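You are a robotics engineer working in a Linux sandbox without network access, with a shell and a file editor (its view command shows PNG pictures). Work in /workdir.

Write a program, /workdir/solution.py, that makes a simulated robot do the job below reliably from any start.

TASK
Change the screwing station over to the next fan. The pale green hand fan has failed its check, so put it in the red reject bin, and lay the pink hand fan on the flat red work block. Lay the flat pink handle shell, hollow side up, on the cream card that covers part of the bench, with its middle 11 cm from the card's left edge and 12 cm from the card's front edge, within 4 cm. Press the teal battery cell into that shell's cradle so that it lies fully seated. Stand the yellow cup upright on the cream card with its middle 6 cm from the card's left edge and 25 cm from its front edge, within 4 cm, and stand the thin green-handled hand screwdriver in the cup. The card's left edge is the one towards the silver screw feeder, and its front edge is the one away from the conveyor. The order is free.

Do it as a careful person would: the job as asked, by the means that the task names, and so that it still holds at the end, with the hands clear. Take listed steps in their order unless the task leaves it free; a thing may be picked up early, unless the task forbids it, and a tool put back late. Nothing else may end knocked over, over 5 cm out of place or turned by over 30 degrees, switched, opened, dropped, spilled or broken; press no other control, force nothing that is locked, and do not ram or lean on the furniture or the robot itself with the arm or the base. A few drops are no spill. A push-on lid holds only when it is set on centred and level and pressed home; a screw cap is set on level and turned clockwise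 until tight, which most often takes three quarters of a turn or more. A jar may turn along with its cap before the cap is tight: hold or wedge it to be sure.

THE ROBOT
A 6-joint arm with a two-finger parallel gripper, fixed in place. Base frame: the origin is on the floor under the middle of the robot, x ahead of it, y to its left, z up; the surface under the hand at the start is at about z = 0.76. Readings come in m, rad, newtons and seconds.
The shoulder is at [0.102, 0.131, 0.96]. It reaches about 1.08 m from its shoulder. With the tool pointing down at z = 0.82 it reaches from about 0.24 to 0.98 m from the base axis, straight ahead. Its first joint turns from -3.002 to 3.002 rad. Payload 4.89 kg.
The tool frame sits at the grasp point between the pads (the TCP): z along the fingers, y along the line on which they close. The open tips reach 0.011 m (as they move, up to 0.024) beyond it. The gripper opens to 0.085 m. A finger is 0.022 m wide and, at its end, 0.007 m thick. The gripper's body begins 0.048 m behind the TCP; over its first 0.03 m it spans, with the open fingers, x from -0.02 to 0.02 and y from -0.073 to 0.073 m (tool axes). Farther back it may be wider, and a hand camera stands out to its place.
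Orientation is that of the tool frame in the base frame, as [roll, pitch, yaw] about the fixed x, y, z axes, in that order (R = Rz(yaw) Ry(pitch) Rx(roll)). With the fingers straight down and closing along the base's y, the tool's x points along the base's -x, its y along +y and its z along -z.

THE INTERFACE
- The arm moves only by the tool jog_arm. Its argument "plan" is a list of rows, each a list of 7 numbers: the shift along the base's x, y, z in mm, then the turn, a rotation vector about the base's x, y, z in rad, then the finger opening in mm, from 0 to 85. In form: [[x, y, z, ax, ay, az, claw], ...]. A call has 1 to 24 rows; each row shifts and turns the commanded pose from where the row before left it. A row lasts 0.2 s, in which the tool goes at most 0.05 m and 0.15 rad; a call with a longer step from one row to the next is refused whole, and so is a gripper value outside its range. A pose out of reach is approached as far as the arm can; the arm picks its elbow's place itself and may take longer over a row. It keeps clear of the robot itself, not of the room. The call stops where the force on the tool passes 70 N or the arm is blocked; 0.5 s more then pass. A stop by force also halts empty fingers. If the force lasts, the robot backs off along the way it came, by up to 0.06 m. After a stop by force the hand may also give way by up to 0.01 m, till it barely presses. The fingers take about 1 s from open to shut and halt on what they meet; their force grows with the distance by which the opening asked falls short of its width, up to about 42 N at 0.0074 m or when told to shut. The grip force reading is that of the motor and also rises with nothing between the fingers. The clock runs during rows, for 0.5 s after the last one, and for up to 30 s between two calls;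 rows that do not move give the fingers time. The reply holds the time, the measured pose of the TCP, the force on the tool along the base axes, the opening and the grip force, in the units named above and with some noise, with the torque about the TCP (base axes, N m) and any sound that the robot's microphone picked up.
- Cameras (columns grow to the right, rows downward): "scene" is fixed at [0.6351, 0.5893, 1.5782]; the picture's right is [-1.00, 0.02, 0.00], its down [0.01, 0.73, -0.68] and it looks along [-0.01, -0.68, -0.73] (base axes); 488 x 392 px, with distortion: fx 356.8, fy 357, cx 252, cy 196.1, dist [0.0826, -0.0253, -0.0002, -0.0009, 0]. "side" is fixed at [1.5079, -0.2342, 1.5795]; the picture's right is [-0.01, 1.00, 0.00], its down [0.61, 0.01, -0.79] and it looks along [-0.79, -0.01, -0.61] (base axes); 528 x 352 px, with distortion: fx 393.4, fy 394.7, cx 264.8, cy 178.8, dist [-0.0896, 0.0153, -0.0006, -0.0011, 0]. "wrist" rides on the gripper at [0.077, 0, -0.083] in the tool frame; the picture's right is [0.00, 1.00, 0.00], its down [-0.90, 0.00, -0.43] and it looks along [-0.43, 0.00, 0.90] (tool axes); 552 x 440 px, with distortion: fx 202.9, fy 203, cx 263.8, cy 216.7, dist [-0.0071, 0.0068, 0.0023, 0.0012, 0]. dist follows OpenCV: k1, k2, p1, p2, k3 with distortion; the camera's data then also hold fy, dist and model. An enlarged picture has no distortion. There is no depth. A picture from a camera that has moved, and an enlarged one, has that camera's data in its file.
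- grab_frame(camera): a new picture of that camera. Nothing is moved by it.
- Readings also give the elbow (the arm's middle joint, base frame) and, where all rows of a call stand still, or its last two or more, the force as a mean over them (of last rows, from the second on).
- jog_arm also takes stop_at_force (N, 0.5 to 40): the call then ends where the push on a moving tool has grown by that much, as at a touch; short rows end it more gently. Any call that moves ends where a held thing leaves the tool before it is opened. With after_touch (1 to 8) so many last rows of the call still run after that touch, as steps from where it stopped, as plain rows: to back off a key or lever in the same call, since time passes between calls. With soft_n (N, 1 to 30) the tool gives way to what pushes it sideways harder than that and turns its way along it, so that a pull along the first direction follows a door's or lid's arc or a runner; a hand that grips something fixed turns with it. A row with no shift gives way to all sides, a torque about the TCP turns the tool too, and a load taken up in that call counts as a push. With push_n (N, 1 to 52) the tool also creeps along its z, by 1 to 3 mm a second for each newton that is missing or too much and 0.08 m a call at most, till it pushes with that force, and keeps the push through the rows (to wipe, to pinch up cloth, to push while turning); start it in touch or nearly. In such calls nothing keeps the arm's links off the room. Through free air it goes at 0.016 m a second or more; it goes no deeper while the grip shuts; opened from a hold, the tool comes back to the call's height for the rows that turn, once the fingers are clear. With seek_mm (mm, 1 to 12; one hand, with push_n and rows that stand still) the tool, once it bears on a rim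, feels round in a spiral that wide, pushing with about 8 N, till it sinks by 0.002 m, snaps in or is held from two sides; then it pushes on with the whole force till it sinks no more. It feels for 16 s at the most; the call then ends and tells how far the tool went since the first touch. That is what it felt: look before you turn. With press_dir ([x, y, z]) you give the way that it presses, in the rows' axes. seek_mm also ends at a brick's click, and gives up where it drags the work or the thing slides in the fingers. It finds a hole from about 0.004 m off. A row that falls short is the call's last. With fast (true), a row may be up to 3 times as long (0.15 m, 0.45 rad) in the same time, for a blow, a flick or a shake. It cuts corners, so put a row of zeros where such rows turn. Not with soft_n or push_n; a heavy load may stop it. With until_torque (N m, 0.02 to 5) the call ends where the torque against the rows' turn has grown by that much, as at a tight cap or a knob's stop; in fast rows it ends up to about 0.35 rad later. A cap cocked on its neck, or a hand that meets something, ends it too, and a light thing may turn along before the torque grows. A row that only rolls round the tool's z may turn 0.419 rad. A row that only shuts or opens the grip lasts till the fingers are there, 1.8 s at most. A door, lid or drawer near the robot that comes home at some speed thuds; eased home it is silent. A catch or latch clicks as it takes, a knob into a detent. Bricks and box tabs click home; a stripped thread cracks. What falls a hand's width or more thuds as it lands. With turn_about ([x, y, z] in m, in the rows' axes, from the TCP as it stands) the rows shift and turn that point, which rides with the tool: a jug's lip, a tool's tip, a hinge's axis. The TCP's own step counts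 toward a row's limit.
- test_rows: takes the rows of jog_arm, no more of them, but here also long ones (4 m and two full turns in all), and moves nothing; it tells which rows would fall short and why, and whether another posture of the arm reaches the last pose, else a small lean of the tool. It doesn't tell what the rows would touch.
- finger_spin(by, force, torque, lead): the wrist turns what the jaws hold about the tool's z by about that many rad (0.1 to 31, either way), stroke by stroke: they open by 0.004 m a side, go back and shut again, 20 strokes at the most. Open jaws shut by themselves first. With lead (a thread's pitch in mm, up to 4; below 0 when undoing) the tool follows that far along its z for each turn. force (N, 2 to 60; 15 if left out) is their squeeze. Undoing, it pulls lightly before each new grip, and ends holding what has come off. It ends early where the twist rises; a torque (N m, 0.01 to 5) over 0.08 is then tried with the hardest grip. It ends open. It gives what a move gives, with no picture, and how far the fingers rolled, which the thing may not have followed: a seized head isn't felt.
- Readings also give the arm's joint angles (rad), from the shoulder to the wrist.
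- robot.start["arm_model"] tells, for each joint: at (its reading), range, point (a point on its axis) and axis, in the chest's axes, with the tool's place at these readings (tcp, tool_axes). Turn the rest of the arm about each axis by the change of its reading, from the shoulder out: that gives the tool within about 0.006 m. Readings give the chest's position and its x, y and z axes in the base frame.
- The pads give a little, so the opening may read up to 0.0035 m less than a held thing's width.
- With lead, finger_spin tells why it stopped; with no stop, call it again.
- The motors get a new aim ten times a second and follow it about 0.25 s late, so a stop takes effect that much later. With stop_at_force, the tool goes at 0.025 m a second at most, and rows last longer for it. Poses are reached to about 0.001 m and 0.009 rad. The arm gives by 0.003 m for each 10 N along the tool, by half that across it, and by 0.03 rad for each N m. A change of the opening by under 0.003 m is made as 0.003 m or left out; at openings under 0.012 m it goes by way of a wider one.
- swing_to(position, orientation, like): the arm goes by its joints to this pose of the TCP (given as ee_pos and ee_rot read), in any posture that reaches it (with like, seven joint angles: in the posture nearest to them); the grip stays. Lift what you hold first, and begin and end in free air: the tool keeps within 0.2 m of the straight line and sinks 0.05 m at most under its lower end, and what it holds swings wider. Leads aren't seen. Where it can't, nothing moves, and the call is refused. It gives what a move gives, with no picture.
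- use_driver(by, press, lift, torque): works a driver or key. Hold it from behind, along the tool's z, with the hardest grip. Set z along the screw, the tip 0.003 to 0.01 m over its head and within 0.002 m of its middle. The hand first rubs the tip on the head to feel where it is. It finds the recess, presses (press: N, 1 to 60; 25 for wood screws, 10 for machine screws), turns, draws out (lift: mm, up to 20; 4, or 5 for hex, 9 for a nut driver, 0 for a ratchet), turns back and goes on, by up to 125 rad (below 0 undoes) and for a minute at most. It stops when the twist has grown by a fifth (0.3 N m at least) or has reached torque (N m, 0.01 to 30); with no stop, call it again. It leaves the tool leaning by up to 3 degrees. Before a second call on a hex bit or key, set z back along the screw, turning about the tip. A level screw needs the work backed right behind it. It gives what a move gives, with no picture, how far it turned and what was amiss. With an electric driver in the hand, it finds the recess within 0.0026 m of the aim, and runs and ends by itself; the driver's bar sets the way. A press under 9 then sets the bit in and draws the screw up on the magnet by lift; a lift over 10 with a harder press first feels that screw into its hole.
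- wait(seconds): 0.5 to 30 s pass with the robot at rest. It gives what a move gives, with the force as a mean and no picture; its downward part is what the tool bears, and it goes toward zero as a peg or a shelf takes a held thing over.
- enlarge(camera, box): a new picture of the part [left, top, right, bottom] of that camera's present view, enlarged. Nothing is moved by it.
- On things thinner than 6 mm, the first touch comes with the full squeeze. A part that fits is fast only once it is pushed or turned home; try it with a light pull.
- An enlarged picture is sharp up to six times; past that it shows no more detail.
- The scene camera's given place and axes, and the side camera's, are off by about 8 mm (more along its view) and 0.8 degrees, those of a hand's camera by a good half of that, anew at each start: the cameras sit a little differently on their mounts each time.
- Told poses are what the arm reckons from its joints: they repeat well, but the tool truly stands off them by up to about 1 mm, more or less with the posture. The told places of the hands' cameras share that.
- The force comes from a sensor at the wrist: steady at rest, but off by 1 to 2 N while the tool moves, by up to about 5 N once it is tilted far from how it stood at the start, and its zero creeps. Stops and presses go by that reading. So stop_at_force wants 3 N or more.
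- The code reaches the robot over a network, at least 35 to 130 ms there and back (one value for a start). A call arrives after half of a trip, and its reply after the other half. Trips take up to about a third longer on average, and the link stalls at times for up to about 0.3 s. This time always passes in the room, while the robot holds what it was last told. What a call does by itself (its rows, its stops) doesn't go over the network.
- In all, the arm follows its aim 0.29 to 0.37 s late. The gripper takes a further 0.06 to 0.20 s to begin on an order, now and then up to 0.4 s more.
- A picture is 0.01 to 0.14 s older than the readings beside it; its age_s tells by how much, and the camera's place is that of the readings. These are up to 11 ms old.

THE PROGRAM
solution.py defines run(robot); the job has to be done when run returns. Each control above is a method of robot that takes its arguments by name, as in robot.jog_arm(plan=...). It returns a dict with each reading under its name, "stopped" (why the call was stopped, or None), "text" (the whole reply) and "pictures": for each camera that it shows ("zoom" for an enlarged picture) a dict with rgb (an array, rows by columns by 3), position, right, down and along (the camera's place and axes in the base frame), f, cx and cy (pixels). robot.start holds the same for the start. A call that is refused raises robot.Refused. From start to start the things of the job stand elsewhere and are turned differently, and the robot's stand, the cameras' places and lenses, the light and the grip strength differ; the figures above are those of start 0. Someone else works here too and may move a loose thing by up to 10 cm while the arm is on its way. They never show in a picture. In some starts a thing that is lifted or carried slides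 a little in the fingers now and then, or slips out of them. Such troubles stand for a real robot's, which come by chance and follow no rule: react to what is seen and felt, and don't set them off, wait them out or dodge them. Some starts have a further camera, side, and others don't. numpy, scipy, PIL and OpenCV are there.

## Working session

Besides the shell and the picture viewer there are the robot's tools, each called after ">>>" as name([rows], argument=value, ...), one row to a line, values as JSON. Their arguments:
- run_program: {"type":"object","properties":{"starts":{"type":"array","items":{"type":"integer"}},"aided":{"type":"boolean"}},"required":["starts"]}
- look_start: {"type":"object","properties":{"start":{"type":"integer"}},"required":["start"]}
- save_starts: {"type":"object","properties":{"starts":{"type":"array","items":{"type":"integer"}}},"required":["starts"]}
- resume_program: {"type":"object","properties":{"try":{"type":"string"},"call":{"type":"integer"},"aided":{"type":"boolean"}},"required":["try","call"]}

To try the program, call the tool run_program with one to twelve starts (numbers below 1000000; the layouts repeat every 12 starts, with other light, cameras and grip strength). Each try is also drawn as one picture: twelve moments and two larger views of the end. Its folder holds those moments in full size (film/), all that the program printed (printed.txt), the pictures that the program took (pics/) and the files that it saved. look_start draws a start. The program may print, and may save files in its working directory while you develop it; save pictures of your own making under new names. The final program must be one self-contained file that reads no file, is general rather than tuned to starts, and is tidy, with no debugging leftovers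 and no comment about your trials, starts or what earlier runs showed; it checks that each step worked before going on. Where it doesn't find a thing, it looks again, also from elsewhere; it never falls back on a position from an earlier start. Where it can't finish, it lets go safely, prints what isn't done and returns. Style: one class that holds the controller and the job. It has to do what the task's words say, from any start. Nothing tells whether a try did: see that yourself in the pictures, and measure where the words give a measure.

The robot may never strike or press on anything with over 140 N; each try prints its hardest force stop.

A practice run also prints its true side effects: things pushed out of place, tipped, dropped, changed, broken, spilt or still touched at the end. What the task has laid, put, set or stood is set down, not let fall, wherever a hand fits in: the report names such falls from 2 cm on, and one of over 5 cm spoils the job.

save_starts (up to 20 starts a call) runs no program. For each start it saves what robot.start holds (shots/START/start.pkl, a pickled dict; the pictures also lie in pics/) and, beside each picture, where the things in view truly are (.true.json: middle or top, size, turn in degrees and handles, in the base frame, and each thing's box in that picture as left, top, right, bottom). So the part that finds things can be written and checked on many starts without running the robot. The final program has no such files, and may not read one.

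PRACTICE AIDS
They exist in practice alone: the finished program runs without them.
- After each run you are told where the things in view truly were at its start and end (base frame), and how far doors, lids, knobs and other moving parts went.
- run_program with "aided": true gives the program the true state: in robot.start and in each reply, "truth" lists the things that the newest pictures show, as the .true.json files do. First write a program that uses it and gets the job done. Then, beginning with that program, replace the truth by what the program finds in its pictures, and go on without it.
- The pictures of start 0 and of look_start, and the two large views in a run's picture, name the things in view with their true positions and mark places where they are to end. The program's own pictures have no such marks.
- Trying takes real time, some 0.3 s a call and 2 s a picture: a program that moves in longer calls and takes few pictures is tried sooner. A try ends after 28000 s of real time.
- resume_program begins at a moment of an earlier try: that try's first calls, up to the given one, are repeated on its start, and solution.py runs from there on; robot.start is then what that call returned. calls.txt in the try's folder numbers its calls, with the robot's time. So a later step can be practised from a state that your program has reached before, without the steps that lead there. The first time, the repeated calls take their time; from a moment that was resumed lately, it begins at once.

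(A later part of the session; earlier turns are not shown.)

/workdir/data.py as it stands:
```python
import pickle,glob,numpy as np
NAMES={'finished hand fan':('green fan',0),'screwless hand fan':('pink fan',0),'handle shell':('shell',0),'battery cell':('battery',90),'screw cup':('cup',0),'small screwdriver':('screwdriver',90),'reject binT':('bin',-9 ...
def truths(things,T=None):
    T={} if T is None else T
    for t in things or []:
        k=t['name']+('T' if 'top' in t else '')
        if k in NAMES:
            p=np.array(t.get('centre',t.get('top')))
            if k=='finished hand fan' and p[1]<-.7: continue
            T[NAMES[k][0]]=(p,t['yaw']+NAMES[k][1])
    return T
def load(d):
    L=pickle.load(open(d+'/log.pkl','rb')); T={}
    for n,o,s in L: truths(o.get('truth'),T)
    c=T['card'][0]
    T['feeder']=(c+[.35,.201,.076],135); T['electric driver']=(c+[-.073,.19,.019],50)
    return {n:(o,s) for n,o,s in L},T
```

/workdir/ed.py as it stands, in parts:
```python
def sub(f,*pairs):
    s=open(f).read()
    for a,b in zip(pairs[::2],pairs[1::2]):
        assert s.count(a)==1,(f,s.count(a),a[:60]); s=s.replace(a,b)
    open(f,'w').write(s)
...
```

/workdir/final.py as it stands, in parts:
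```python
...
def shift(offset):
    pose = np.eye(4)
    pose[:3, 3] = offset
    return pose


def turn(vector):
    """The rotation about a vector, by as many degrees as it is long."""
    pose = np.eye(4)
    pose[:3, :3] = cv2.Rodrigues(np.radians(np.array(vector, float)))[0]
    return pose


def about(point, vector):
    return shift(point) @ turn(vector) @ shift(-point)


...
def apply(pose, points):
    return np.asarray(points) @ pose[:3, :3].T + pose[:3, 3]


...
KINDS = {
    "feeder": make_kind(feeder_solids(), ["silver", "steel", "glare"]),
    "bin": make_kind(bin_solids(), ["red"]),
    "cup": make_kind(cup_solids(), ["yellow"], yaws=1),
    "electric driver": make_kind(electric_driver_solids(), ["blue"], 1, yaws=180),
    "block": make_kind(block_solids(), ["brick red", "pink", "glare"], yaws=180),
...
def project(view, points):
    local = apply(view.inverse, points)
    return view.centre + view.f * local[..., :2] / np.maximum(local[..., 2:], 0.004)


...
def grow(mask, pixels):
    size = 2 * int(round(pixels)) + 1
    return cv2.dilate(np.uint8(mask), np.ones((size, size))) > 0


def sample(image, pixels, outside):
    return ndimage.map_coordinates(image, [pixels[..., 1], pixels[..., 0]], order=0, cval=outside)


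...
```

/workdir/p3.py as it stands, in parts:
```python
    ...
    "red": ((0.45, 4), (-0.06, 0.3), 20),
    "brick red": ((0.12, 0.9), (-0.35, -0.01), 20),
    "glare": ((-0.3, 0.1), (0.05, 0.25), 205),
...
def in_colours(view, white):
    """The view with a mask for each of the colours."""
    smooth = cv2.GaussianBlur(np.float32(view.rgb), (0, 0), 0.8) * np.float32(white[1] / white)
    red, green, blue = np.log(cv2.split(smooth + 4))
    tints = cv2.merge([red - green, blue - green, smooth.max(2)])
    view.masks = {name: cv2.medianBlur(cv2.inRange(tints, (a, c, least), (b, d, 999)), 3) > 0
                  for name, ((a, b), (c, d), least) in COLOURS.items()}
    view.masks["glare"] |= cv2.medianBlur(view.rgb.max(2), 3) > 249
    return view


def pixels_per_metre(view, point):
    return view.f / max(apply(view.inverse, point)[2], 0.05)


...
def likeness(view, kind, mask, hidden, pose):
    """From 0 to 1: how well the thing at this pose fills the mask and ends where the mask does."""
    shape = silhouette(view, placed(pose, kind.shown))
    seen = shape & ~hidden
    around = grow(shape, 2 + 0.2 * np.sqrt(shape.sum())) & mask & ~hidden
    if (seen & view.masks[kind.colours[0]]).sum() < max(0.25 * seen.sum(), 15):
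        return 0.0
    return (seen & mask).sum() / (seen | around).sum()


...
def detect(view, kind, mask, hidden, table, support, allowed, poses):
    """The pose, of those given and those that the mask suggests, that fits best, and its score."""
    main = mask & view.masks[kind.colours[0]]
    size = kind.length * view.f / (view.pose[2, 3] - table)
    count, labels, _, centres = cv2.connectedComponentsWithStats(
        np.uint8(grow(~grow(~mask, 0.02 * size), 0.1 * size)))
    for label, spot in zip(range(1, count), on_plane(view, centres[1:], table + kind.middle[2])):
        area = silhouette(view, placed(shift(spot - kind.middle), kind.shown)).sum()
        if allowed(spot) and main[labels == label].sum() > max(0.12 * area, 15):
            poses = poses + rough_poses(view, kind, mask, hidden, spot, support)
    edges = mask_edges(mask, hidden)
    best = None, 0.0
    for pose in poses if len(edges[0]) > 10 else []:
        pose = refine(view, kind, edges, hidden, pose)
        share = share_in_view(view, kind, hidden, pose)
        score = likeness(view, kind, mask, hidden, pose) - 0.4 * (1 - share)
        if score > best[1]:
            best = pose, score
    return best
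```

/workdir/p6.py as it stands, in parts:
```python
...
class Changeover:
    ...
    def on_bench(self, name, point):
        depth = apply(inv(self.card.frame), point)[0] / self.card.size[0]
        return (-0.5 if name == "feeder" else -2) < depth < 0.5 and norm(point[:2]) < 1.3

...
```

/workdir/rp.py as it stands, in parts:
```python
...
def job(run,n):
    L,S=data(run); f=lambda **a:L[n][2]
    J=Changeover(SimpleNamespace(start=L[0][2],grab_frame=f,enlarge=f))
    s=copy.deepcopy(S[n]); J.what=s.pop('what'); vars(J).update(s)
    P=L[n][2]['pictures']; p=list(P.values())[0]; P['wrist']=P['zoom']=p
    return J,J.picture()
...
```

```bash
cd /workdir && sed -n 300,570p p6.py; cat pdev.py
```

```text
    def mark(self, name):
        """The frame at the place on the card where this thing belongs."""
        from_left, from_front = FROM_LEFT_AND_FRONT[name]
        depth, width = self.card.size
        return self.card.frame @ shift([from_front - depth / 2, self.card.left * (width / 2 - from_left), 0])

    def home(self, name):
        """The frame of what the thing goes into or onto."""
        home = STEPS[name][0]
        if home == "card":
            return self.mark(name)
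        if home not in self.poses:
            self.locate(home)
        return self.poses[home]

    # ------------------------------------------------------------ picking and putting

    def way_down(self, tool, grip, loaded, ignore):
        """What it costs, for want of room, to come straight down to a pose."""
        room = 1
        for height in (0, 0.02, 0.05, 0.09):
            raised = within_reach(shift(height * Z) @ tool)
            room = min(room, self.room(raised, grip.wide, grip if loaded else None, ignore))
            if room < 0:
                break
        return tightness(room)

    def plan(self, choices, goals):
        """The best of these grips, and the tool's pose when it has the thing at the best of these goals."""
        pairs = [(grip, cost, goal @ inv(grip.held)) for grip in choices for cost, goal in goals]
        pairs = [(grip.cost + cost + effort(grip.tool, tool), grip, tool) for grip, cost, tool in pairs]
        best, least = None, np.inf
        for cost, grip, tool in sorted(pairs, key=lambda pair: pair[0]):
            if cost >= least:
                break
            hollow = {"shell", "cup"} & {STEPS[grip.name][0]}
            cost += self.way_down(tool, grip, True, {grip.name, *hollow})
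            if cost < least:
                best, least = (grip, tool), cost
        if best is None:
            raise RuntimeError("there is no clear way to bring it there")
        return best

    def goals(self, name, origin):
        home = self.home(name)
        return [(cost, home @ goal) for cost, goal in STEPS[name][1](lie_of(origin))]

    def choose_grip(self, name):
        pose = self.poses[name]
        choices = list(grips(name, pose, self.table))
        for grip in choices:
            grip.cost += effort(self.tool, grip.tool)
            if grip.cost < np.inf:
                grip.cost += self.way_down(grip.tool, grip, False, ())
        return self.plan([grip for grip in choices if grip.cost < np.inf], self.goals(name, pose))[0]

    def pick(self, name):
        """Take hold of a thing, after a last look from just above it, and lift it."""
        grip = self.choose_grip(name)
        for _ in range(4):
            self.travel(self.clear_above(grip.tool, 0.07))
            if not self.look(name):
                self.locate(name)
            before, grip = grip, self.choose_grip(name)
            if norm((grip.origin - before.origin)[:3, 3]) < 0.008:
                break
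        self.opening = grip.wide
        self.travel(self.clear_above(grip.tool, 0.03))
        self.set_fingers(grip.wide)
        if self.lower(grip.tool) and self.tool[2, 3] > grip.tool[2, 3] + 0.003:
            raise RuntimeError("the fingers met something on their way down")
        self.set_fingers(grip.shut)
        if abs(self.reading["grip_width"] - grip.width) > 0.004:
            self.set_fingers(grip.wide)
            raise RuntimeError("the fingers did not close on it as they should")
        self.grip = grip
        self.forget(name)
        self.rise(0.03)

    def check_load(self):
        """See how the load sits in the fingers; tell whether it has slid."""
        grip, kind = self.grip, KINDS[self.grip.name]
        around = box(*np.c_[kind.body.low - 0.015, kind.body.high + 0.015])
        view = self.picture(apply(self.tool @ grip.held, around))
        hidden = view.hidden | silhouette(view, [apply(view.tool, np.vstack(pads(grip.width)))])
        mask = mask_of(view, kind, view.hidden, kind.length * pixels_per_metre(view, view.tool[:3, 3]))
        edges = mask_edges(mask, hidden)

        def slid(values):
            return shift([values[0], 0, values[1]]) @ turn(values[2] * Y) @ grip.held

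        def fit(held):
            return likeness(view, kind, mask, hidden, view.tool @ held)

        if len(edges[0]) < 10:
            return False
        held = max((slid(fit_outline(view, edges, hidden,
                                     lambda values: placed(view.tool @ slid(values), kind.shown),
                                     [0, 0, tilt], [0.008, 0.003, 12])) for tilt in (0, -20, 20)), key=fit)
        self.dbg = '%.2f %.2f' % (fit(grip.held), fit(held))
        if fit(held) < max(fit(grip.held) + 0.15, 0.7):
            return False
        grip.held = held
        return True

    def viewpoint(self, name, tool):
        """A pose close to this one from which the camera sees a thing past the hand and its load."""
        parts = [*hand_solids(self.grip.width)[:-1], *placed(self.grip.held, KINDS[self.grip.name].shown)]
        hidden = grow(self.lens.hidden | silhouette(posed(self.lens, self.camera), parts), 3)
        ahead = unit(np.cross(tool[:3, 1], Z))

        def merit(offset):
            view = posed(self.lens, shift(offset) @ tool @ self.camera)
            return (share_in_view(view, KINDS[name], hidden, self.poses[name]) - norm(offset)
                    - (posture_of(shift(offset) @ tool)[0] > STRETCH))

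        offsets = [a * ahead + up * Z for a in np.arange(-0.12, 0.13, 0.03) for up in (0, 0.03, 0.06)]
        return self.clear_above(shift(max(offsets, key=merit)) @ tool)

    def aim(self, goals=None):
        """The tool's pose with the load at the best of its goals."""
        self.grip.tool = self.tool
        return self.plan([self.grip], goals or self.goals(self.grip.name, self.grip.origin))[1]

    def put(self, goals=None):
        """Carry the load to its place, lower it until it is borne there, and let go."""
        home = STEPS[self.grip.name][0]
        for _ in range(3):
            if home in KINDS and not goals:
                self.travel(self.viewpoint(home, self.clear_above(self.aim(), 0.03)))
                if not self.look(home):
                    self.locate(home)
            for _ in range(3):
                tool = self.aim(goals)
                self.travel(self.clear_above(tool, 0.025))
                if not self.check_load():
                    break
            if self.lower(tool, 0.014) and self.tool[2, 3] < tool[2, 3] + (0.02 if home == "cup" else 0.012):
                return self.let_go()
            self.rise(0.03)
            self.check_load()
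        raise RuntimeError("it did not come to rest where it should")

    def let_go(self):
        grip, self.grip = self.grip, None
        self.note(grip.name, self.tool @ grip.held, 0.0)
        self.sure.add(grip.name)
        self.set_fingers(grip.wide)
        self.rise()

    def recover(self):
        """After a mishap: put a load back where it came from, or else straight down, and stand clear."""
        troubles = (RuntimeError, LookupError, self.robot.Refused)
        with suppress(*troubles):
            self.rise()
            if self.grip:
                self.put([(cost, shift(self.grip.origin[:3, 3]) @ goal)
                          for cost, goal in card_goals(lie_of(self.grip.origin))])
        with suppress(*troubles):
            if self.grip:
                self.lower(shift((self.table - self.tool[2, 3]) * Z) @ self.tool)
                self.let_go()

    # ------------------------------------------------------------ the steps

    def press_battery(self):
        """Push the cell home with the shut finger tips, and feel whether it lies as low as it should."""
        pose = self.poses["battery"]
        top = np.r_[pose[:2, 3], self.table + CRADLE[2] + 0.018 + tip_length(0)]
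        tool = min((frame(top, side * pose[:3, 0], -Z) for side in (1, -1)),
                   key=lambda option: effort(self.tool, option) + tightness(self.room(option, 0, None, ("battery", "shell"))))
        self.opening = 0.0
        self.travel(self.clear_above(tool, 0.02))
        self.set_fingers(0.0)
        if self.lower(tool, 0.004) and self.tool[2, 3] < top[2] + 0.008:
            self.jog([np.zeros(6)] * 10, push_n=28)
            self.pressed = abs(self.tool[2, 3] - top[2]) < 0.0018
        self.rise()

    def find_at_cup(self):
        """Look from two sides for the screwdriver in the cup or across its rim; tell whether it is there."""
        cup, kind = self.home("screwdriver")[:3, 3], KINDS["screwdriver"]
        space = rounded(Z, [(0.1, 0.08), (0.16, 0.08)], [cup])
        heights = cup[2] + np.arange(0, 0.17, 0.001)
        sights, rays = [], []
        for side in (-0.07, 0.07):
            self.go_over(cup + side * unit(np.cross(cup - SHOULDER, Z)), 0.27)
            view = self.picture(space)
            handle = small_parts(view.masks["green"], 0.0012 * pixels_per_metre(view, cup + 0.12 * Z) ** 2)
            handle = largest_part(handle & silhouette(view, [space]) & ~view.hidden)
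            if not handle.any():
                return False
            sights.append((view, handle))
            middle = [ndimage.center_of_mass(handle)[::-1]]
            rays.append(np.vstack([on_plane(view, middle, height) for height in heights]))
        middle = np.mean(rays, axis=0)[norm(rays[0] - rays[1], axis=1).argmin()]

        def fit(pose):
            return np.mean([likeness(view, kind, handle, view.hidden, pose) for view, handle in sights])

        pose = max((shift(middle) @ turn(yaw * Z) @ turn(pitch * Y) @ shift(-kind.middle)
                    for yaw, pitch in product(range(0, 360, 4), (0, 58))), key=fit)
        self.dbg = '%.2f %s' % (fit(pose), (middle - cup).round(3))
        if fit(pose) < 0.5 or middle[2] < cup[2] + 0.085:
            return False
        self.note("screwdriver", tip_first(view, pose), 1.0 if pose[2, 0] < -0.5 else 0.0)
        self.sure.add("screwdriver")
        return True

    def is_done(self, name):
        """Look whether a thing is where it belongs."""
        if name == "screwdriver" and norm((self.last_seen.get(name, 0) - self.home(name)[:3, 3])[:2]) < 0.1:
            if self.find_at_cup():
                return self.poses[name][2, 0] < -0.5
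        home = self.home(name)
        self.locate(name)
        pose = inv(self.poses.get(STEPS[name][0], home)) @ self.poses[name]
        if name == "green fan":
            return (abs(apply(pose, KINDS[name].middle)) < [0.1, 0.06, 0.08]).all()
        if name == "pink fan":
            return norm(apply(pose, FAN_PIVOT)[:2]) < 0.03
        if name == "battery":
            lies = (abs(pose[:2, 3] - CRADLE[:2]) < [0.009, 0.003]).all() and abs(pose[1, 0]) < 0.08
            if lies and not self.pressed:
                self.press_battery()
                return self.pressed and self.is_done(name)
            self.pressed = lies
            return lies
        return name != "screwdriver" and norm(pose[:2, 3]) < 0.025

    def see_to(self, name):
        """Bring a thing to its place unless it is there; return what is amiss and whether it was moved."""
        trouble, moved = None, False
        for attempts_left in range(4, -1, -1):
            try:
                if self.is_done(name):
                    return None, moved
                if attempts_left:
                    trouble = "it does not stay where it was put"
                    self.pick(name)
                    moved = True
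                    self.put()
            except (RuntimeError, LookupError, self.robot.Refused) as error:
                trouble = str(error)
                self.recover()
                if isinstance(error, LookupError):
                    break
        return trouble, moved

    def run(self):
        try:
            self.survey()
        except (RuntimeError, LookupError, self.robot.Refused) as error:
            print(f"Nothing is done: {error}.")
            return self.recover()
        for _ in range(3):
            results = {name: self.see_to(name) for name in STEPS}
            if not any(moved for _, moved in results.values()):
                break
        for name, (trouble, _) in results.items():
            if trouble:
                print(f"Not done: the {name} is not in its place ({STEPS[name][0]}): {trouble}.")


def run(robot):
    Changeover(robot).run()


# ================= DEV ONLY
import pickle, time, traceback, copy
CAP=330
NAMES={'finished hand fan':'green fan','screwless hand fan':'pink fan','handle shell':'shell','battery cell':'battery','screw cup':'cup','small screwdriver':'screwdriver','reject bin':'bin','red work block':'block','electric screwdriver':'electric driver','screw feeder':'feeder'}
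class Capped(Exception): pass
class Proxy:
    def __init__(s,r): s.r=r; s.start=r.start; s.Refused=r.Refused; s.log=[('start',{},s.pack(r.start))]; s.t=0; s.lines=[]; s.T={}; s.snap={}; s.job=None; s.H=None; s.louds=0
    def pack(s,o):
        o=dict(o)
        if o.get('pictures'): o['pictures']={k:{**p,'rgb':cv2.imencode('.jpg',np.ascontiguousarray(p['rgb'],np.uint8)[...,::-1],[cv2.IMWRITE_JPEG_QUALITY,98,cv2.IMWRITE_JPEG_SAMPLING_FACTOR,cv2.IMWRITE_JPEG_SAMPLING_FACTOR_444])[1]} for k,p in o['pictures'].items()}
        return o
    def note(s,*a,loud=False):
        t='%3d %6.1f '%(len(s.log)-1,s.t)+' '.join(str(x) for x in a); s.lines.append(t)
        if loud:
            s.louds+=1
            if s.louds<5: print(t[:110])
    def __getattr__(s,k):
        def f(**a):
            if len(s.log)>CAP: raise Capped()
            o=getattr(s.r,k)(**a); s.log.append((k,a,s.pack(o))); s.t=o.get('time_s',s.t); g=s.job and s.job.grip
            if k=='jog_arm': s.note('   jog',len(a['plan']),{q:v for q,v in a.items() if q!='plan'} or '',o['ee_pos'],'F',o['wrist_force'],'g',round(a['plan'][-1][6],1),o['grip_width'],o['grip_force'],(o['stopped'] or '')[:50],'REACH' if any('out of reach' in q for q in o) else '')
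            if o.get('heard'): s.note('HEARD',o['heard'])
            for t in o.get('truth') or []:
                if t['name'] in NAMES and 'centre' in t and (t['centre'][1]>-.7 or t['name']!='finished hand fan'):
                    n=NAMES[t['name']]; d=norm(np.subtract(s.T.get(n,t['centre']),t['centre']))
                    if g and g.name==n and 'ee_pos' in o:
                        h=(np.subtract(t['centre'],o['ee_pos'])@Rotation.from_euler('xyz',o['ee_rot']).as_matrix()*1000).round(1)
                        s.note('   held',n,t['centre'],t['yaw'],t.get('tilt'),h,'SLID %s'%(h-s.H[1]).round(1) if s.H and s.H[0] is g and norm(h-s.H[1])>2 else ''); s.H=(g,h)
                    elif n not in s.T or d>.0015: s.note('   truth',n,t['centre'],t['yaw'],t.get('tilt'),'MOVED %.0f'%(1000*d) if d>.008 else '')
                    s.T[n]=t['centre']
            return o
        return f
def ps(p): return '(%.4f %.4f %.4f y%.1f p%.0f t%.0f)'%(*p[:3,3],heading(p[:3,0]),np.degrees(np.arcsin(np.clip(-p[2,0],-1,1))),angle_between(p[:3,2],Z))
class Dev(Changeover):
    def picture(s,points=None):
        v=super().picture(points)
        s.robot.snap[len(s.robot.log)-1]=copy.deepcopy({**{k:q for k,q in vars(s).items() if k not in('robot','lens','reading')},'what':'pic','reading':{k:q for k,q in s.reading.items() if k!='pictures'}})
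        return v
    def update(s,view,name,wanted=False,leeway=0.0):
        old=s.poses.get(name); r=super().update(view,name,wanted,leeway); new=s.poses.get(name)
        if new is not old or wanted: s.robot.note('  see' if not wanted else '  SEE',name,r,'LOST' if new is None else ps(new)+' %.2f'%s.scores[name]+(' kept' if new is old else '' if old is None else ' d%.1f'%(1000*norm((new-old)[:3,3]))))
        return r
    def check_load(s):
        h=s.grip.held; s.dbg=''; r=super().check_load(); d=s.grip.held@inv(h)
        s.robot.note('  load',s.grip.name,r,(1000*d[:3,3]).round(1),round(np.degrees(np.arctan2(d[0,2],d[0,0])),1),s.dbg)
        return r
    def plan(s,c,g):
        t=time.process_time(); r=super().plan(c,g); s.robot.note('  plan',r[0].name,'grip',ps(r[0].tool),'%.1f'%r[0].cost,'put',ps(r[1]),'thing',ps(r[1]@r[0].held),'%.1fs'%(time.process_time()-t)); return r
    def calibrate_camera(s):
        super().calibrate_camera(); d=inv(CAMERA)@s.camera; s.robot.note('camera',(d[:3,3]*1000).round(1),(Rotation.from_matrix(d[:3,:3]).as_rotvec()*1000).round(1))
    def survey(s): super().survey(); s.robot.note('table',round(s.table,4),'marks',ps(s.mark('shell')),ps(s.mark('cup')),s.card.size)
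    def is_done(s,n):
        r=super().is_done(n); s.robot.note('is_done',n,r); return r
    def find_at_cup(s):
        s.dbg=''; r=super().find_at_cup(); s.robot.note('find_at_cup',r,s.dbg); return r
    def recover(s):
        s.robot.note('TROUBLE',traceback.format_exc().strip().split('\n')[-1].split(': ',1)[-1],loud=True); return super().recover()
for _n in('pick','put','let_go','locate','press_battery'):
    def _w(s,*a,_n=_n):
        s.robot.note(_n,*[x for x in a if isinstance(x,str)]); return getattr(Changeover,_n)(s,*a)
    setattr(Dev,_n,_w)
def run(robot,save=True):
    p=Proxy(robot)
    try: p.job=Dev(p); p.job.run()
    except Capped: print('CAPPED')
    except Exception: p.note('CRASH',traceback.format_exc()); print(traceback.format_exc()[-400:])
    p.note('end cpu %.0f'%time.process_time())
    if save: pickle.dump(p.log,open('log.pkl','wb')); pickle.dump(p.snap,open('snap.pkl','wb')); open('notes.txt','w').write('\n'.join(p.lines)+'\n')
    return p
```

```bash
cd /workdir && cat ed.py n.sh rp.py rm.py rl.py rt.py; ls runs | tail -30
```

```text
def sub(f,*pairs):
    s=open(f).read()
    for a,b in zip(pairs[::2],pairs[1::2]):
        assert s.count(a)==1,(f,s.count(a),a[:60]); s=s.replace(a,b)
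    open(f,'w').write(s)
def redef(f,name,text):
    "replace a whole def (function or method)"
    import re
    s=open(f).read(); m=re.search(r'^( *)def %s\('%name,s,re.M); ind=m.group(1)
    e=re.compile(r'\n+(?= {0,%d}[^\s)\]])'%len(ind)).search(s,m.end())
    s=s[:m.start()]+text.strip('\n')+(s[e.start():] if e else '\n'); open(f,'w').write(s)
#!/bin/sh
# n.sh run.start from to [exclude-regex]
awk -v a=$2 -v b=$3 '$1>=a && $1<=b' runs/$(echo $1 | sed 's/\./_start/')/notes.txt | grep -vE "${4:-  see |plan}" | sed -E 's/ +/ /g; s/stopped in row ([0-9]+).*/STOP\1/; s/.stop_at_force.: //' | cut -c1-170
"offline: job(run,n) -> a Changeover with the state at picture n, and that picture's view"
import pickle,copy,sys,functools
exec(''.join(open(f).read() for f in ['p1.py','p1b.py','p2.py','p3.py','p4.py','p5.py','p6.py']))
from mont import mont
@functools.lru_cache(2)
def data(run):
    L=pickle.load(open(f'runs/{run}/log.pkl','rb'))
    for _,_,o in L:
        for p in (o.get('pictures') or {}).values():
            if p['rgb'].ndim<3: p['rgb']=cv2.imdecode(p['rgb'],1)[...,::-1]
    return L,pickle.load(open(f'runs/{run}/snap.pkl','rb'))
def job(run,n):
    L,S=data(run); f=lambda **a:L[n][2]
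    J=Changeover(SimpleNamespace(start=L[0][2],grab_frame=f,enlarge=f))
    s=copy.deepcopy(S[n]); J.what=s.pop('what'); vars(J).update(s)
    P=L[n][2]['pictures']; p=list(P.values())[0]; P['wrist']=P['zoom']=p
    return J,J.picture()
def draw(im,view,solids,col=(0,255,255)):
    a,b,t,n=outline(view,solids,np.zeros_like(view.hidden)); P=project(view,np.vstack(solids)); q=P[a]*(1-t)+P[b]*t
    for p in q: cv2.circle(im,tuple(np.int32(p*8)),5,col,-1,cv2.LINE_AA,3)
def bgr(v,t=''):
    im=v.rgb[...,::-1].copy(); cv2.putText(im,str(t),(5,25),0,.8,(0,255,255),2); return im
def ps(p): return 'None' if p is None else '(%.4f %.4f %.4f y%.1f p%.0f t%.0f)'%(*p[:3,3],heading(p[:3,0]),np.degrees(np.arcsin(np.clip(-p[2,0],-1,1))),angle_between(p[:3,2],Z))
def cases(args):
    for a in args:
        r,ns=a.split(':'); r=r if '_' in r else r.replace('.','_start')
        for n in ns.split(','): yield r,int(n)
if __name__=='__main__':
    mont([bgr(job(r,n)[1],'%s:%d'%(r[9:],n)) for r,n in cases(sys.argv[3:])],'v/a.png',int(sys.argv[1]),float(sys.argv[2]))
"rm.py name=run:n,n ... : mask and fit of a thing"
from rp import *
ims=[]
for a in sys.argv[1:]:
    k,c=a.split('='); k=[q for q in KINDS if q.startswith(k)][0]; kind=KINDS[k]
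    for r,n in cases([c]):
        J,v=job(r,n); hid=J.hidden_from(v,k); m=mask_of(v,kind,hid,kind.length*v.f/(v.pose[2,3]-J.table))
        known=J.poses.get(k)
        p,sc=detect(v,kind,m,hid,J.table,lambda q:J.support(k,q),lambda q:J.on_bench(k,q),[known] if known is not None else [])
        im=v.rgb[...,::-1]//2; im[hid]=(90,40,0); im[m]=(0,200,200); im[m&v.masks[kind.colours[0]]]=(200,0,200); raw=bgr(v,'%s:%d'%(r[9:],n))
        if p is not None: draw(raw,v,placed(p,kind.shown)); draw(im,v,placed(p,kind.shown),(255,255,255))
        print(r,n,k,ps(p),'%.2f'%sc,'known',ps(known),J.card.white.round()); ims+=[raw,im]
mont(ims,'v/a.png',4 if len(ims)<17 else 6,.6 if len(ims)<17 else .45)
"rl.py run:n,.. : check_load"
from rp import *
ims=[]
for r,n in cases(sys.argv[1:]):
    J,v=job(r,n); g=J.grip; kind=KINDS[g.name]; h=g.held
    m=mask_of(v,kind,np.zeros_like(v.hidden),kind.length*pixels_per_metre(v,v.tool[:3,3]))
    res=J.check_load(); d=g.held@inv(h); print(r,n,g.name,res,(1000*d[:3,3]).round(1),round(np.degrees(np.arctan2(d[0,2],d[0,0])),1),getattr(J,'dbg',''))
    im=v.rgb[...,::-1]//2; im[m]=(0,200,200); im[m&v.masks[kind.colours[0]]]=(200,0,200); im[v.hidden]=im[v.hidden]//2+np.uint8([70,30,0]); raw=bgr(v,'%s:%d'%(r[9:],n))
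    draw(raw,v,placed(v.tool@h,kind.body.solids),(0,0,255)); draw(raw,v,placed(v.tool@g.held,kind.body.solids)); ims+=[raw,im]
mont(ims,'v/a.png',4 if len(ims)<17 else 6,.6 if len(ims)<17 else .45)
"rt.py run:n x,y x,y ... (pixels at scale given first)"
from rp import *
(r,n),=cases([sys.argv[1]]); J,v=job(r,n); w=J.card.white; k=float(sys.argv[2])
sm=cv2.GaussianBlur(np.float32(v.rgb),(0,0),1.2)*np.float32(w[1]/w); R,G,B=np.log(cv2.split(sm+4))
for a in sys.argv[3:]:
    x,y=[int(float(q)/k) for q in a.split(',')]; print(a,'r %.2f b %.2f v %.0f'%(R[y,x]-G[y,x],B[y,x]-G[y,x],sm[y,x].max()),end=' | ')
print()
002_start0
003_start0
004_start0
005_start0
006_start0
006_start25
006_start26
006_start27
006_start28
006_start29
006_start30
006_start31
006_start32
006_start33
006_start34
006_start35
007_start0
007_start2
008_start36
008_start37
008_start38
008_start39
008_start40
008_start41
008_start42
008_start43
008_start44
008_start45
008_start46
008_start47
```

```bash
cd /workdir && export OMP_NUM_THREADS=1 && cp -r /workdir/p[1-6]*.py /tmp/ && mkdir -p bak008 && cp p[1-6]*.py bak008/ && python3 rm.py bin=008.44:33 screw=008.39:143 screw=008.41:81 && cat t2.py t3.py fake.py | cut -c1-260
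```

```text
008_start44 33 bin (0.8948 0.2726 0.7607 y-100.7 p-0 t0) 0.63 known (0.8938 0.2719 0.7607 y-101.1 p-0 t0) [165. 138. 112.]
008_start39 143 screwdriver (0.7383 -0.6491 0.7605 y32.8 p-0 t0) 0.40 known None [158. 162. 165.]
008_start41 81 screwdriver (0.6771 -0.2433 0.7601 y-47.1 p-0 t0) 0.89 known (0.6810 -0.2420 0.7601 y-46.9 p-0 t0) [183. 184. 169.]
from dev import *
import sys,time
def run(d,only=None,show=False):
    V,T,w=views(d); card=T['card'][0]; back=np.array([.7071,-.7071,0]); ims=[]; rows=[]
    for n,v in V.items():
        if only and n not in only: continue
        t0=time.time(); in_colours(v,w); poses={}; im=v.rgb[...,::-1].copy()
        for name,kind in KINDS.items():
            def support(p):
                if 'block' not in poses: return .76
                q=apply(inv(poses['block']),p); return .76+.03*(abs(q[:,:2])<[.066,.0745]).all(1)
            level=.76+min(kind.middle[2]+.003,.02)+(.03 if name=='green fan' else 0)
            sol=[np.maximum(s,[-9,-9,level]) for k,p in poses.items() for s in placed(p,KINDS[k].shown) if s[:,2].max()>level]
            hid=v.hidden|grow(silhouette(v,sol),1)
            m=mask_of(v,kind,hid,kind.length*v.f/(v.pose[2,3]-.76))
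            p,v.score=detect(v,kind,m,hid,.76,support,lambda s:(-.2 if name=='feeder' else -9)<(s-card)@back<.2 and norm(s[:2])<1.3,[])
            if v.score<.6: p=None
            elif name=='screwdriver': p=tip_first(v,p)
            tp=shift([*T[name][0][:2],.79 if name=='green fan' else .76])@turn(T[name][1]*Z); sh=share_in_view(v,kind,v.hidden,tp)
            if p is not None:
                poses[name]=p; draw(im,v,placed(p,kind.body.solids if name=='screwdriver' else kind.shown))
                e=apply(inv(tp),p[:3,3]+p[:3,2]*kind.middle[2])-kind.middle[2]*Z; per=360 if name=='screwdriver' else max(len(kind.yaws)*15,1) if name!='cup' else .01
                ey=(heading(p[:3,0])-T[name][1]+per/2)%per-per/2
                rows.append((d[14:],n,name,sh,v.score,*e*1000,ey,angle_between(p[:3,2],Z)))
                cv2.putText(im,'%s %.2f'%(name[:5],v.score),tuple(np.int32(project(v,p[:3,3]))),0,.5,(255,255,255),2)
            elif sh>.5: rows.append((d[14:],n,name,sh,0,*[np.nan]*5))
        ims.append(im)
        if show: print(n,'%.1fs'%(time.time()-t0))
    if show:
        mont(ims,'v/a.png',4,.8)
        for r in rows: print('%s %-8s %-12s vis %.2f sc %.2f  e %.1f %.1f %.1f yaw %.1f tilt %.0f'%r)
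    return rows
if __name__=='__main__':
    if sys.argv[1]=='all':
        from multiprocessing import Pool
        rows=sum(Pool(2).map(run,sorted(ref)),[]); pickle.dump(rows,open('rows.pkl','wb'))
    else: run('runs/006_start'+sys.argv[1],sys.argv[2].split(',') if len(sys.argv)>2 else None,True)
import pickle,numpy as np
rows=pickle.load(open('rows.pkl','rb'))
own={'bin':'bin','green':'green fan','cup':'cup','batt':'battery','drv':'screwdriver','shell':'shell','pink':'pink fan','greenhi':'block','midw':'feeder','cardw':'feeder'}
for n,k in own.items():
    A=np.array([r[3:] for r in rows if r[1]==n and r[2]==k]); print(n,k,len(A),'sc',A[:,1].min().round(2),'mean',np.nanmean(A[:,2:],0).round(1),'sd',np.nanstd(A[:,2:],0).round(1))
for r in rows:
    if (r[4]==0 and r[3]>.85) or np.hypot(r[5],r[6])>25 or (r[3]>.8 and (abs(r[8])>15 or abs(r[7])>12)): print('%s %-8s %-12s vis %.2f sc %.2f  e %.0f %.0f %.0f yaw %.0f tilt %.0f'%r)
"smoke test: ideal arm, flat-shaded pictures"
from devsol import *
import json,glob,sys
from data import truths
COL={'feeder':(140,145,162),'bin':(150,40,45),'cup':(200,170,50),'electric driver':(30,130,170),'block':(180,100,85),'green fan':(170,210,200),'pink fan':(220,180,195),'battery':(30,150,150),'screwdriver':(30,140,90),'shell':(220,180,195)}
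class Fake:
    class Refused(Exception): pass
    def __init__(s,n):
        s.start=o=pickle.load(open(f'shots/{n}/start.pkl','rb')); T={}
        for f in glob.glob(f'shots/{n}/pics/*.true.json'):
            j=json.load(open(f)); truths(j if isinstance(j,list) else j['things'],T)
        c=T['card'][0]; T['feeder']=(c+[.35,.201,.076],135); T['electric driver']=(c+[-.073,.19,.019],50); T.setdefault('block',(c+[.233,.375,0],-132))
        s.P={k:shift([*T[k][0][:2],.79 if k=='green fan' else .76])@turn(T[k][1]*Z)@KINDS[k].rests[k=='pink fan'] for k in KINDS}
        s.B=shift([*c[:2],.76])@turn(-45*Z); s.tool=shift(o['ee_pos']); s.tool[:3,:3]=Rotation.from_euler('xyz',o['ee_rot']).as_matrix(); s.w=.085; s.held=None; s.t=0; s.job=None
    def jog_arm(s,plan,stop_at_force=None,push_n=None):
        stop=None; assert 1<=len(plan)<=24
        for r in plan:
            assert norm(r[:3])<=50 and norm(r[3:6])<=.15 and 0<=r[6]<=85,r
            t=s.tool.copy(); t[:3,3]+=np.array(r[:3])/1000; t[:3,:3]=Rotation.from_rotvec(r[3:6]).as_matrix()@t[:3,:3]; s.tool=t; s.t+=.2; w=r[6]/1000
            if s.held and w>s.w: 
                k=s.held[0]; s.held=None
                if k=='green fan': s.P[k]=shift([*s.P[k][:2,3],.764])@turn(heading(s.P[k][:3,0])*Z)@KINDS[k].rests[1]
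                if k=='screwdriver': s.P[k]=s.P[k]@about(np.array([.0775,0,.0045]),-8*Y)
            if not s.held:
                for k in HOLDS:
                    if w<HOLDS[k][1][0][1]<s.w and min(norm(apply(s.P[k],HOLDS[k][0])-t[:3,3],axis=1))<.025: s.held=(k,inv(t)@s.P[k]); w=HOLDS[k][1][0][1]
                s.w=w
            if s.held:
                k=s.held[0]; s.P[k]=t@s.held[1]; gap=apply(s.P[k],KINDS[k].body.corners)[:,2].min()-.76-{'green fan':.004,'pink fan':.03,'battery':.002,'screwdriver':.004}.get(k,0)
            else: gap=t[2,3]-tip_length(s.w)-.76-.02*(s.w<.01 and norm((t-s.P['battery'])[:2,3])<.02)
            for o in s.P:
                if not(s.held and o==s.held[0]) and not stop_at_force and norm(r[:2])>3:
                    c=min([clearance(hand_body(round(1000*s.w)),t,KINDS[o].body,s.P[o])]+([clearance(KINDS[k].body,s.P[k],KINDS[o].body,s.P[o])] if s.held else []))
                    if c<.012: print('CLOSE',o,s.held and s.held[0],round(c,3),t[:3,3].round(3))
            if stop_at_force and gap<0: stop='stopped: force'; s.tool[2,3]-=gap; break
        return dict(time_s=s.t,ee_pos=s.tool[:3,3].round(4).tolist(),ee_rot=Rotation.from_matrix(s.tool[:3,:3]).as_euler('xyz').tolist(),wrist_force=[0,0,0],ft_torque=[0,0,0],grip_width=s.w,grip_force=0,stopped=stop)
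    def enlarge(s,camera,box): return {'pictures':{'zoom':s.draw(box)}}
    def grab_frame(s,camera): return {'pictures':{'wrist':s.draw([0,0,552,440])}}
    def draw(s,b):
        k=min(552/(b[2]-b[0]),440/(b[3]-b[1])); c=s.tool@CAMERA
        p=dict(rgb=np.zeros((440,552,3),np.uint8),position=c[:3,3],right=c[:3,0],down=c[:3,1],along=c[:3,2],f=203*k,cx=276+(264-(b[0]+b[2])/2)*k,cy=220+(217-(b[1]+b[3])/2)*k)
        v=make_view(p); im=p['rgb']; im[:]=(60,78,80)
        def flat(x,y,col):
            X_,Y_=np.linspace(*x,6),np.linspace(*y,14)
            im[silhouette(v,[q for i in range(5) for j in range(13) for q in [apply(s.B,box(X_[i:i+2],Y_[j:j+2],[0]))] if apply(v.inverse,q)[:,2].min()>.01])]=col
        flat((-.55,-.2),(-1,1.4),(40,40,42)); flat((.26,.45),(-1,1.4),(25,90,60)); flat((-.2,.23),(-.36,.22),(190,190,190))
        for k in sorted(s.P,key=lambda k:(bool(s.held) and k==s.held[0],['block','bin','shell','battery','electric driver','feeder','cup','screwdriver','green fan','pink fan'].index(k))):
            if k=='screwdriver': im[silhouette(v,placed(s.P[k],KINDS[k].body.solids))]=150
            im[silhouette(v,placed(s.P[k],KINDS[k].shown))]=COL[k]
        im[silhouette(v,placed(s.tool,hand_solids(s.w)[:-1]))]=25
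        return p
if __name__=='__main__':
    for n in sys.argv[1].split(','):
        p=run(Fake(n),False); open('o%s.txt'%n,'w').write('\n'.join(p.lines)); print(n,p.lines[-1],[l for l in p.lines if 'marks' in l])
```

View /workdir/v/a.png

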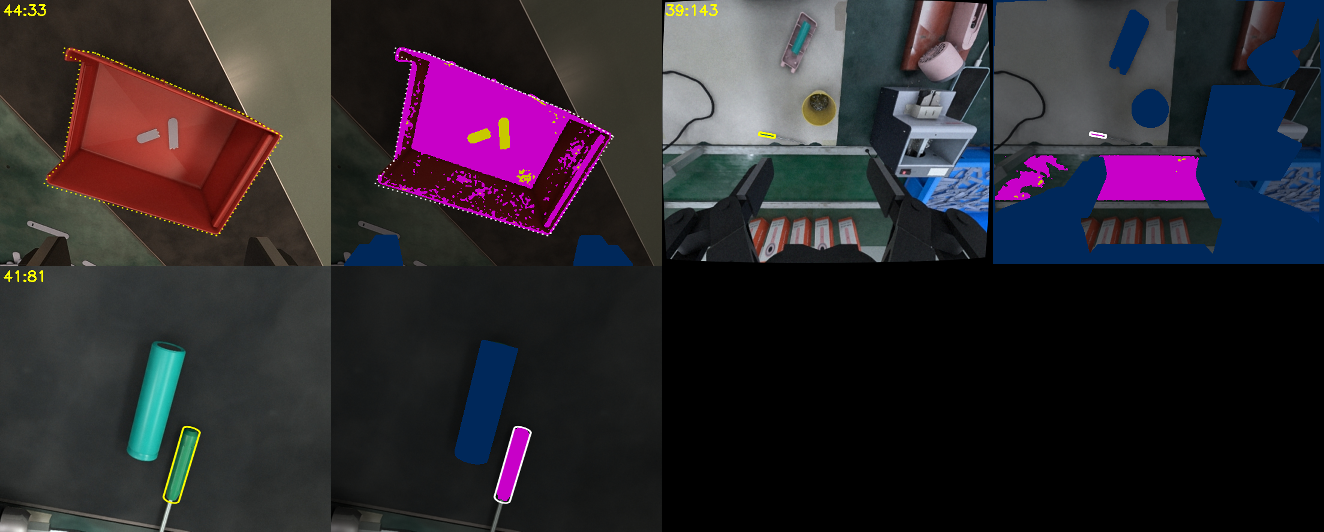

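```bash
cd /workdir && export OMP_NUM_THREADS=1 && cat > /tmp/e.py <<'EOF'
import sys; sys.path.insert(0,'/workdir')
from ed import *
sub('p3.py','''    "brick red":''','''    "deep red": ((0.95, 4), (-0.25, 0.3), 15),
    "brick red":''',
'''    view.masks["glare"] |=''','''    view.masks["red"] |= view.masks["deep red"]
    view.masks["glare"] |=''',
'''max(0.25 * seen.sum(), 15):
        return 0.0
    return (seen & mask).sum() / (seen | around).sum()''','''max(0.22 * seen.sum(), 15):
        return 0.0
    return (seen & grow(mask, 1)).sum() / (seen | around).sum()''',
'''    for pose in poses if len(edges[0]) > 10 else []:
        pose = refine''','''    for pose in poses if len(edges[0]) > 10 else []:
        if apply(pose, kind.body.corners)[:, 2].min() < table - 0.004:
            continue
        pose = refine''')
sub('p6.py','''depth < 0.5 and''','''depth < 0.56 and''')
EOF
python3 /tmp/e.py; cat > tf.py <<'EOF'
from rp import *
import glob,re
for d in sorted(glob.glob('runs/008_start*')):
    r=d[5:]
    for l in open(d+'/notes.txt'):
        m=re.match(r'\s*(\d+) .*(?:see|SEE) screwdriver True \(([-\d.]+) ([-\d.]+) ([-\d.]+) y([-\d.]+) p-?0 ',l)
        if m and 'kept' not in l:
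            n=int(m[1]); J,view=job(r,n); pose=shift([float(m[i]) for i in (2,3,4)])@turn(float(m[5])*Z)
            grey = view.rgb.max(2)
            width = 2 * int(0.006 * pixels_per_metre(view, pose[:3, 3])) + 3
            lines = cv2.dilate(cv2.absdiff(grey, cv2.medianBlur(grey, width)), np.ones((width // 2 + 1,) * 2))
            lines=np.where(view.hidden,np.nan,lines)
            shaft = np.linspace([-0.022, 0, 0.0045], [0.05, 0, 0.0045], 20)
            ways = [pose, pose @ about(KINDS["screwdriver"].middle, 180 * Z)]
            o=[sample(lines, project(view, apply(way, shaft)), np.nan) for way in ways]
            print(r[9:],n,width,[(int(np.nanmedian(np.r_[q,0])),int(np.isfinite(q).sum())) for q in o],end=' | ')
EOF
python3 tf.py; python3 rl.py 008.37:71,74; ./n.sh 008.37 60 80
```

```text
36 18 9 [(87, 20), (3, 5)] | 36 24 9 [(43, 20), (6, 20)] | 36 64 27 [(7, 20), (0, 0)] | 36 80 39 [(8, 20), (189, 4)] | 36 124 19 [(148, 11), (7, 20)] | 36 126 27 [(105, 20), (8, 6)] | 37 18 11 [(106, 20), (3, 3)] | 37 28 9 [(60, 20), (3, 20)] | 37 34 9 [(69, 20), (3, 20)] | 37 36 7 [(51, 20), (3, 20)] | 37 143 39 [(5, 20), (195, 4)] | 37 188 19 [(138, 11), (5, 20)] | 37 190 27 [(137, 20), (4, 6)] | 38 16 9 [(121, 20), (2, 3)] | 38 22 9 [(57, 20), (3, 20)] | 38 28 19 [(183, 20), (2, 1)] | 38 106 27 [(4, 15), (212, 7)] | 38 122 19 [(158, 11), (4, 20)] | 38 124 27 [(111, 20), (4, 6)] | 39 18 11 [(111, 20), (6, 2)] | 39 24 9 [(81, 20), (6, 20)] | 39 81 39 [(9, 20), (200, 5)] | 39 106 29 [(8, 7), (209, 6)] | 39 122 19 [(157, 12), (7, 20)] | 39 124 29 [(118, 20), (8, 6)] | 40 18 9 [(76, 20), (3, 3)] | 40 79 39 [(5, 20), (167, 5)] | 40 104 25 [(160, 10), (5, 6)] | 40 106 21 [(108, 20), (5, 10)] | 40 120 27 [(126, 20), (5, 8)] | 40 122 27 [(109, 20), (5, 6)] | 41 16 9 [(79, 20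), (3, 8)] | 41 28 19 [(178, 20), (4, 4)] | 41 81 39 [(4, 20), (185, 5)] | 41 123 23 [(107, 20), (4, 9)] | 41 137 25 [(129, 20), (4, 9)] | 41 139 27 [(104, 20), (4, 7)] | 42 26 9 [(77, 20), (2, 20)] | 42 28 25 [(3, 20), (0, 0)] | 42 32 15 [(158, 20), (3, 11)] | 42 105 39 [(4, 20), (204, 5)] | 42 132 27 [(3, 17), (0, 0)] | 42 147 19 [(174, 12), (4, 20)] | 42 149 27 [(138, 20), (3, 6)] | 43 18 11 [(135, 20), (2, 2)] | 43 28 9 [(112, 20), (3, 20)] | 43 97 43 [(4, 18), (187, 6)] | 43 137 19 [(160, 11), (3, 20)] | 43 139 27 [(141, 20), (4, 6)] | 44 18 11 [(107, 20), (3, 3)] | 44 24 9 [(57, 20), (3, 20)] | 44 28 9 [(108, 20), (3, 20)] | 44 50 11 [(106, 20), (2, 3)] | 44 56 9 [(57, 20), (3, 20)] | 44 60 9 [(102, 20), (3, 20)] | 44 86 9 [(69, 20), (3, 20)] | 44 94 9 [(102, 20), (3, 20)] | 44 108 9 [(62, 20), (3, 20)] | 44 116 9 [(104, 20), (3, 20)] | 44 147 27 [(5, 20), (0, 0)] | 44 161 39 [(5, 20), (187, 4)] | 44 219 19 [(153, 11), (4, 20)] | 44 221 27 [(115, 20), (4, 6)] | 45 27 9 [(64, 20), (2, 20)] | 45 33 15 [(155, 20), (3, 13)] | 45 106 39 [(4, 20), (188, 5)] | 45 149 19 [(142, 11), (3, 20)] | 45 151 27 [(94, 20), (4, 6)] | 46 19 9 [(80, 20), (4, 4)] | 46 129 27 [(111, 20), (7, 7)] | 46 131 29 [(94, 20), (6, 6)] | 47 23 9 [(93, 20), (6, 7)] | 47 29 37 [(8, 20), (195, 5)] | 47 37 19 [(183, 20), (8, 6)] | 47 90 37 [(9, 20), (196, 5)] | 47 131 19 [(146, 12), (7, 20)] | 47 133 27 [(121, 20), (8, 6)] | 47 142 9 [(56, 20), (8, 20)] | 47 144 31 [(113, 20), (11, 12)] | 47 147 25 [(154, 20), (11, 9)] | 008_start37 71 pink fan False [0. 0. 0.] 0.0 0.74 0.84
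008_start37 74 pink fan False [0. 0. 0.] 0.0 0.72 0.81
 60 124.9 SEE pink fan True (0.6885 -0.4853 0.7606 y-57.0 p-0 t0) 0.94 d4.5
 60 124.9 is_done pink fan False
 60 124.9 pick pink fan
 61 127.7 jog 7 [0.6811, -0.4733, 0.8698] F [-0.2, -0.1, 0.1] g 85.0 0.0851 0.0 
 62 127.7 SEE pink fan True (0.6909 -0.4888 0.7606 y-57.5 p-0 t0) 0.92 d4.3
 63 130.9 jog 5 [0.6832, -0.477, 0.8304] F [-0.9, -0.1, 0.2] g 38.0 0.0376 0.0 
 64 132.0 jog 1 [0.6832, -0.477, 0.8305] F [-0.9, 0.0, 0.3] g 38.0 0.0376 0.0 
 65 134.2 jog 7 {4.5} [0.6836, -0.4772, 0.8008] F [-0.8, 0.1, 0.0] g 38.0 0.0376 0.1 
 66 135.9 jog 1 [0.6835, -0.4772, 0.8012] F [-1.0, 0.2, 1.3] g 12.0 0.0239 36.5 
 66 135.9 truth pink fan [0.687, -0.484, 0.784] -58.0 4 
 67 137.8 jog 5 [0.6832, -0.4769, 0.8388] F [-0.5, -0.3, -1.8] g 12.0 0.0239 37.0 
 67 137.8 held pink fan [0.685, -0.482, 0.8] -58.0 3 [-5.4 -1.3 38.8] 
 67 137.8 put
 68 142.7 jog 20 [0.8989, -0.2426, 0.9797] F [-0.5, 0.2, -1.2] g 12.0 0.0239 36.4 
 68 142.7 held pink fan [0.903, -0.247, 0.941] -42.0 4 [-5.2 -0.8 38.8] 
 69 142.7 SEE block True (0.8511 -0.2112 0.7606 y47.7 p-0 t0) 0.95 d2.0
 70 145.7 jog 8 [0.8328, -0.1842, 0.9343] F [-0.4, 0.1, -1.3] g 12.0 0.0239 37.3 
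 70 145.7 held pink fan [0.836, -0.188, 0.895] -42.0 3 [-5. -0.7 39.3] 
 71 145.7 load pink fan False [0. 0. 0.] 0.0 0.73 0.82
 72 150.2 jog 21 {4.5} [0.8332, -0.1835, 0.8526] F [-0.9, 0.2, -1.3] g 12.0 0.0239 36.1 STOP6
 72 150.2 held pink fan [0.837, -0.188, 0.814] -42.0 3 [-5.8 -0.7 38.6] 
 73 152.5 jog 7 [0.8324, -0.1832, 0.9328] F [-0.4, -0.4, -1.9] g 12.0 0.0239 37.1 
 73 152.5 held pink fan [0.836, -0.188, 0.894] -42.0 3 [-5.9 -1.1 38.8] 
 74 152.5 load pink fan False [0. 0. 0.] 0.0 0.70 0.79
 75 155.2 jog 8 [0.8996, -0.2449, 0.9791] F [-0.5, 0.5, -1.4] g 12.0 0.0239 37.0 
 75 155.2 held pink fan [0.904, -0.25, 0.94] -42.0 4 [-6.1 -1.1 39.2] 
 76 155.2 SEE block True (0.8511 -0.2115 0.7606 y47.6 p-0 t0) 0.94 d0.3
 77 158.0 jog 8 [0.833, -0.1833, 0.9349] F [-0.4, -0.1, -1.0] g 12.0 0.0239 36.7 
 77 158.0 held pink fan [0.837, -0.188, 0.896] -42.0 4 [-5.9 -0.8 38.9] 
 78 158.0 load pink fan False [0. 0. 0.] 0.0 0.72 0.80
 79 162.6 jog 21 {4.5} [0.8331, -0.1844, 0.8524] F [-0.3, -0.5, -0.7] g 12.0 0.0239 36.8 STOP6
 79 162.6 held pink fan [0.837, -0.189, 0.814] -42.0 4 [-6.1 -0.6 38.4] 
 80 164.8 jog 7 [0.8328, -0.1842, 0.9323] F [-0.7, 0.0, -1.2] g 12.0 0.0239 37.0 
 80 164.8 held pink fan [0.836, -0.189, 0.893] -42.0 4 [-5.7 -1.2 39.3] 
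```

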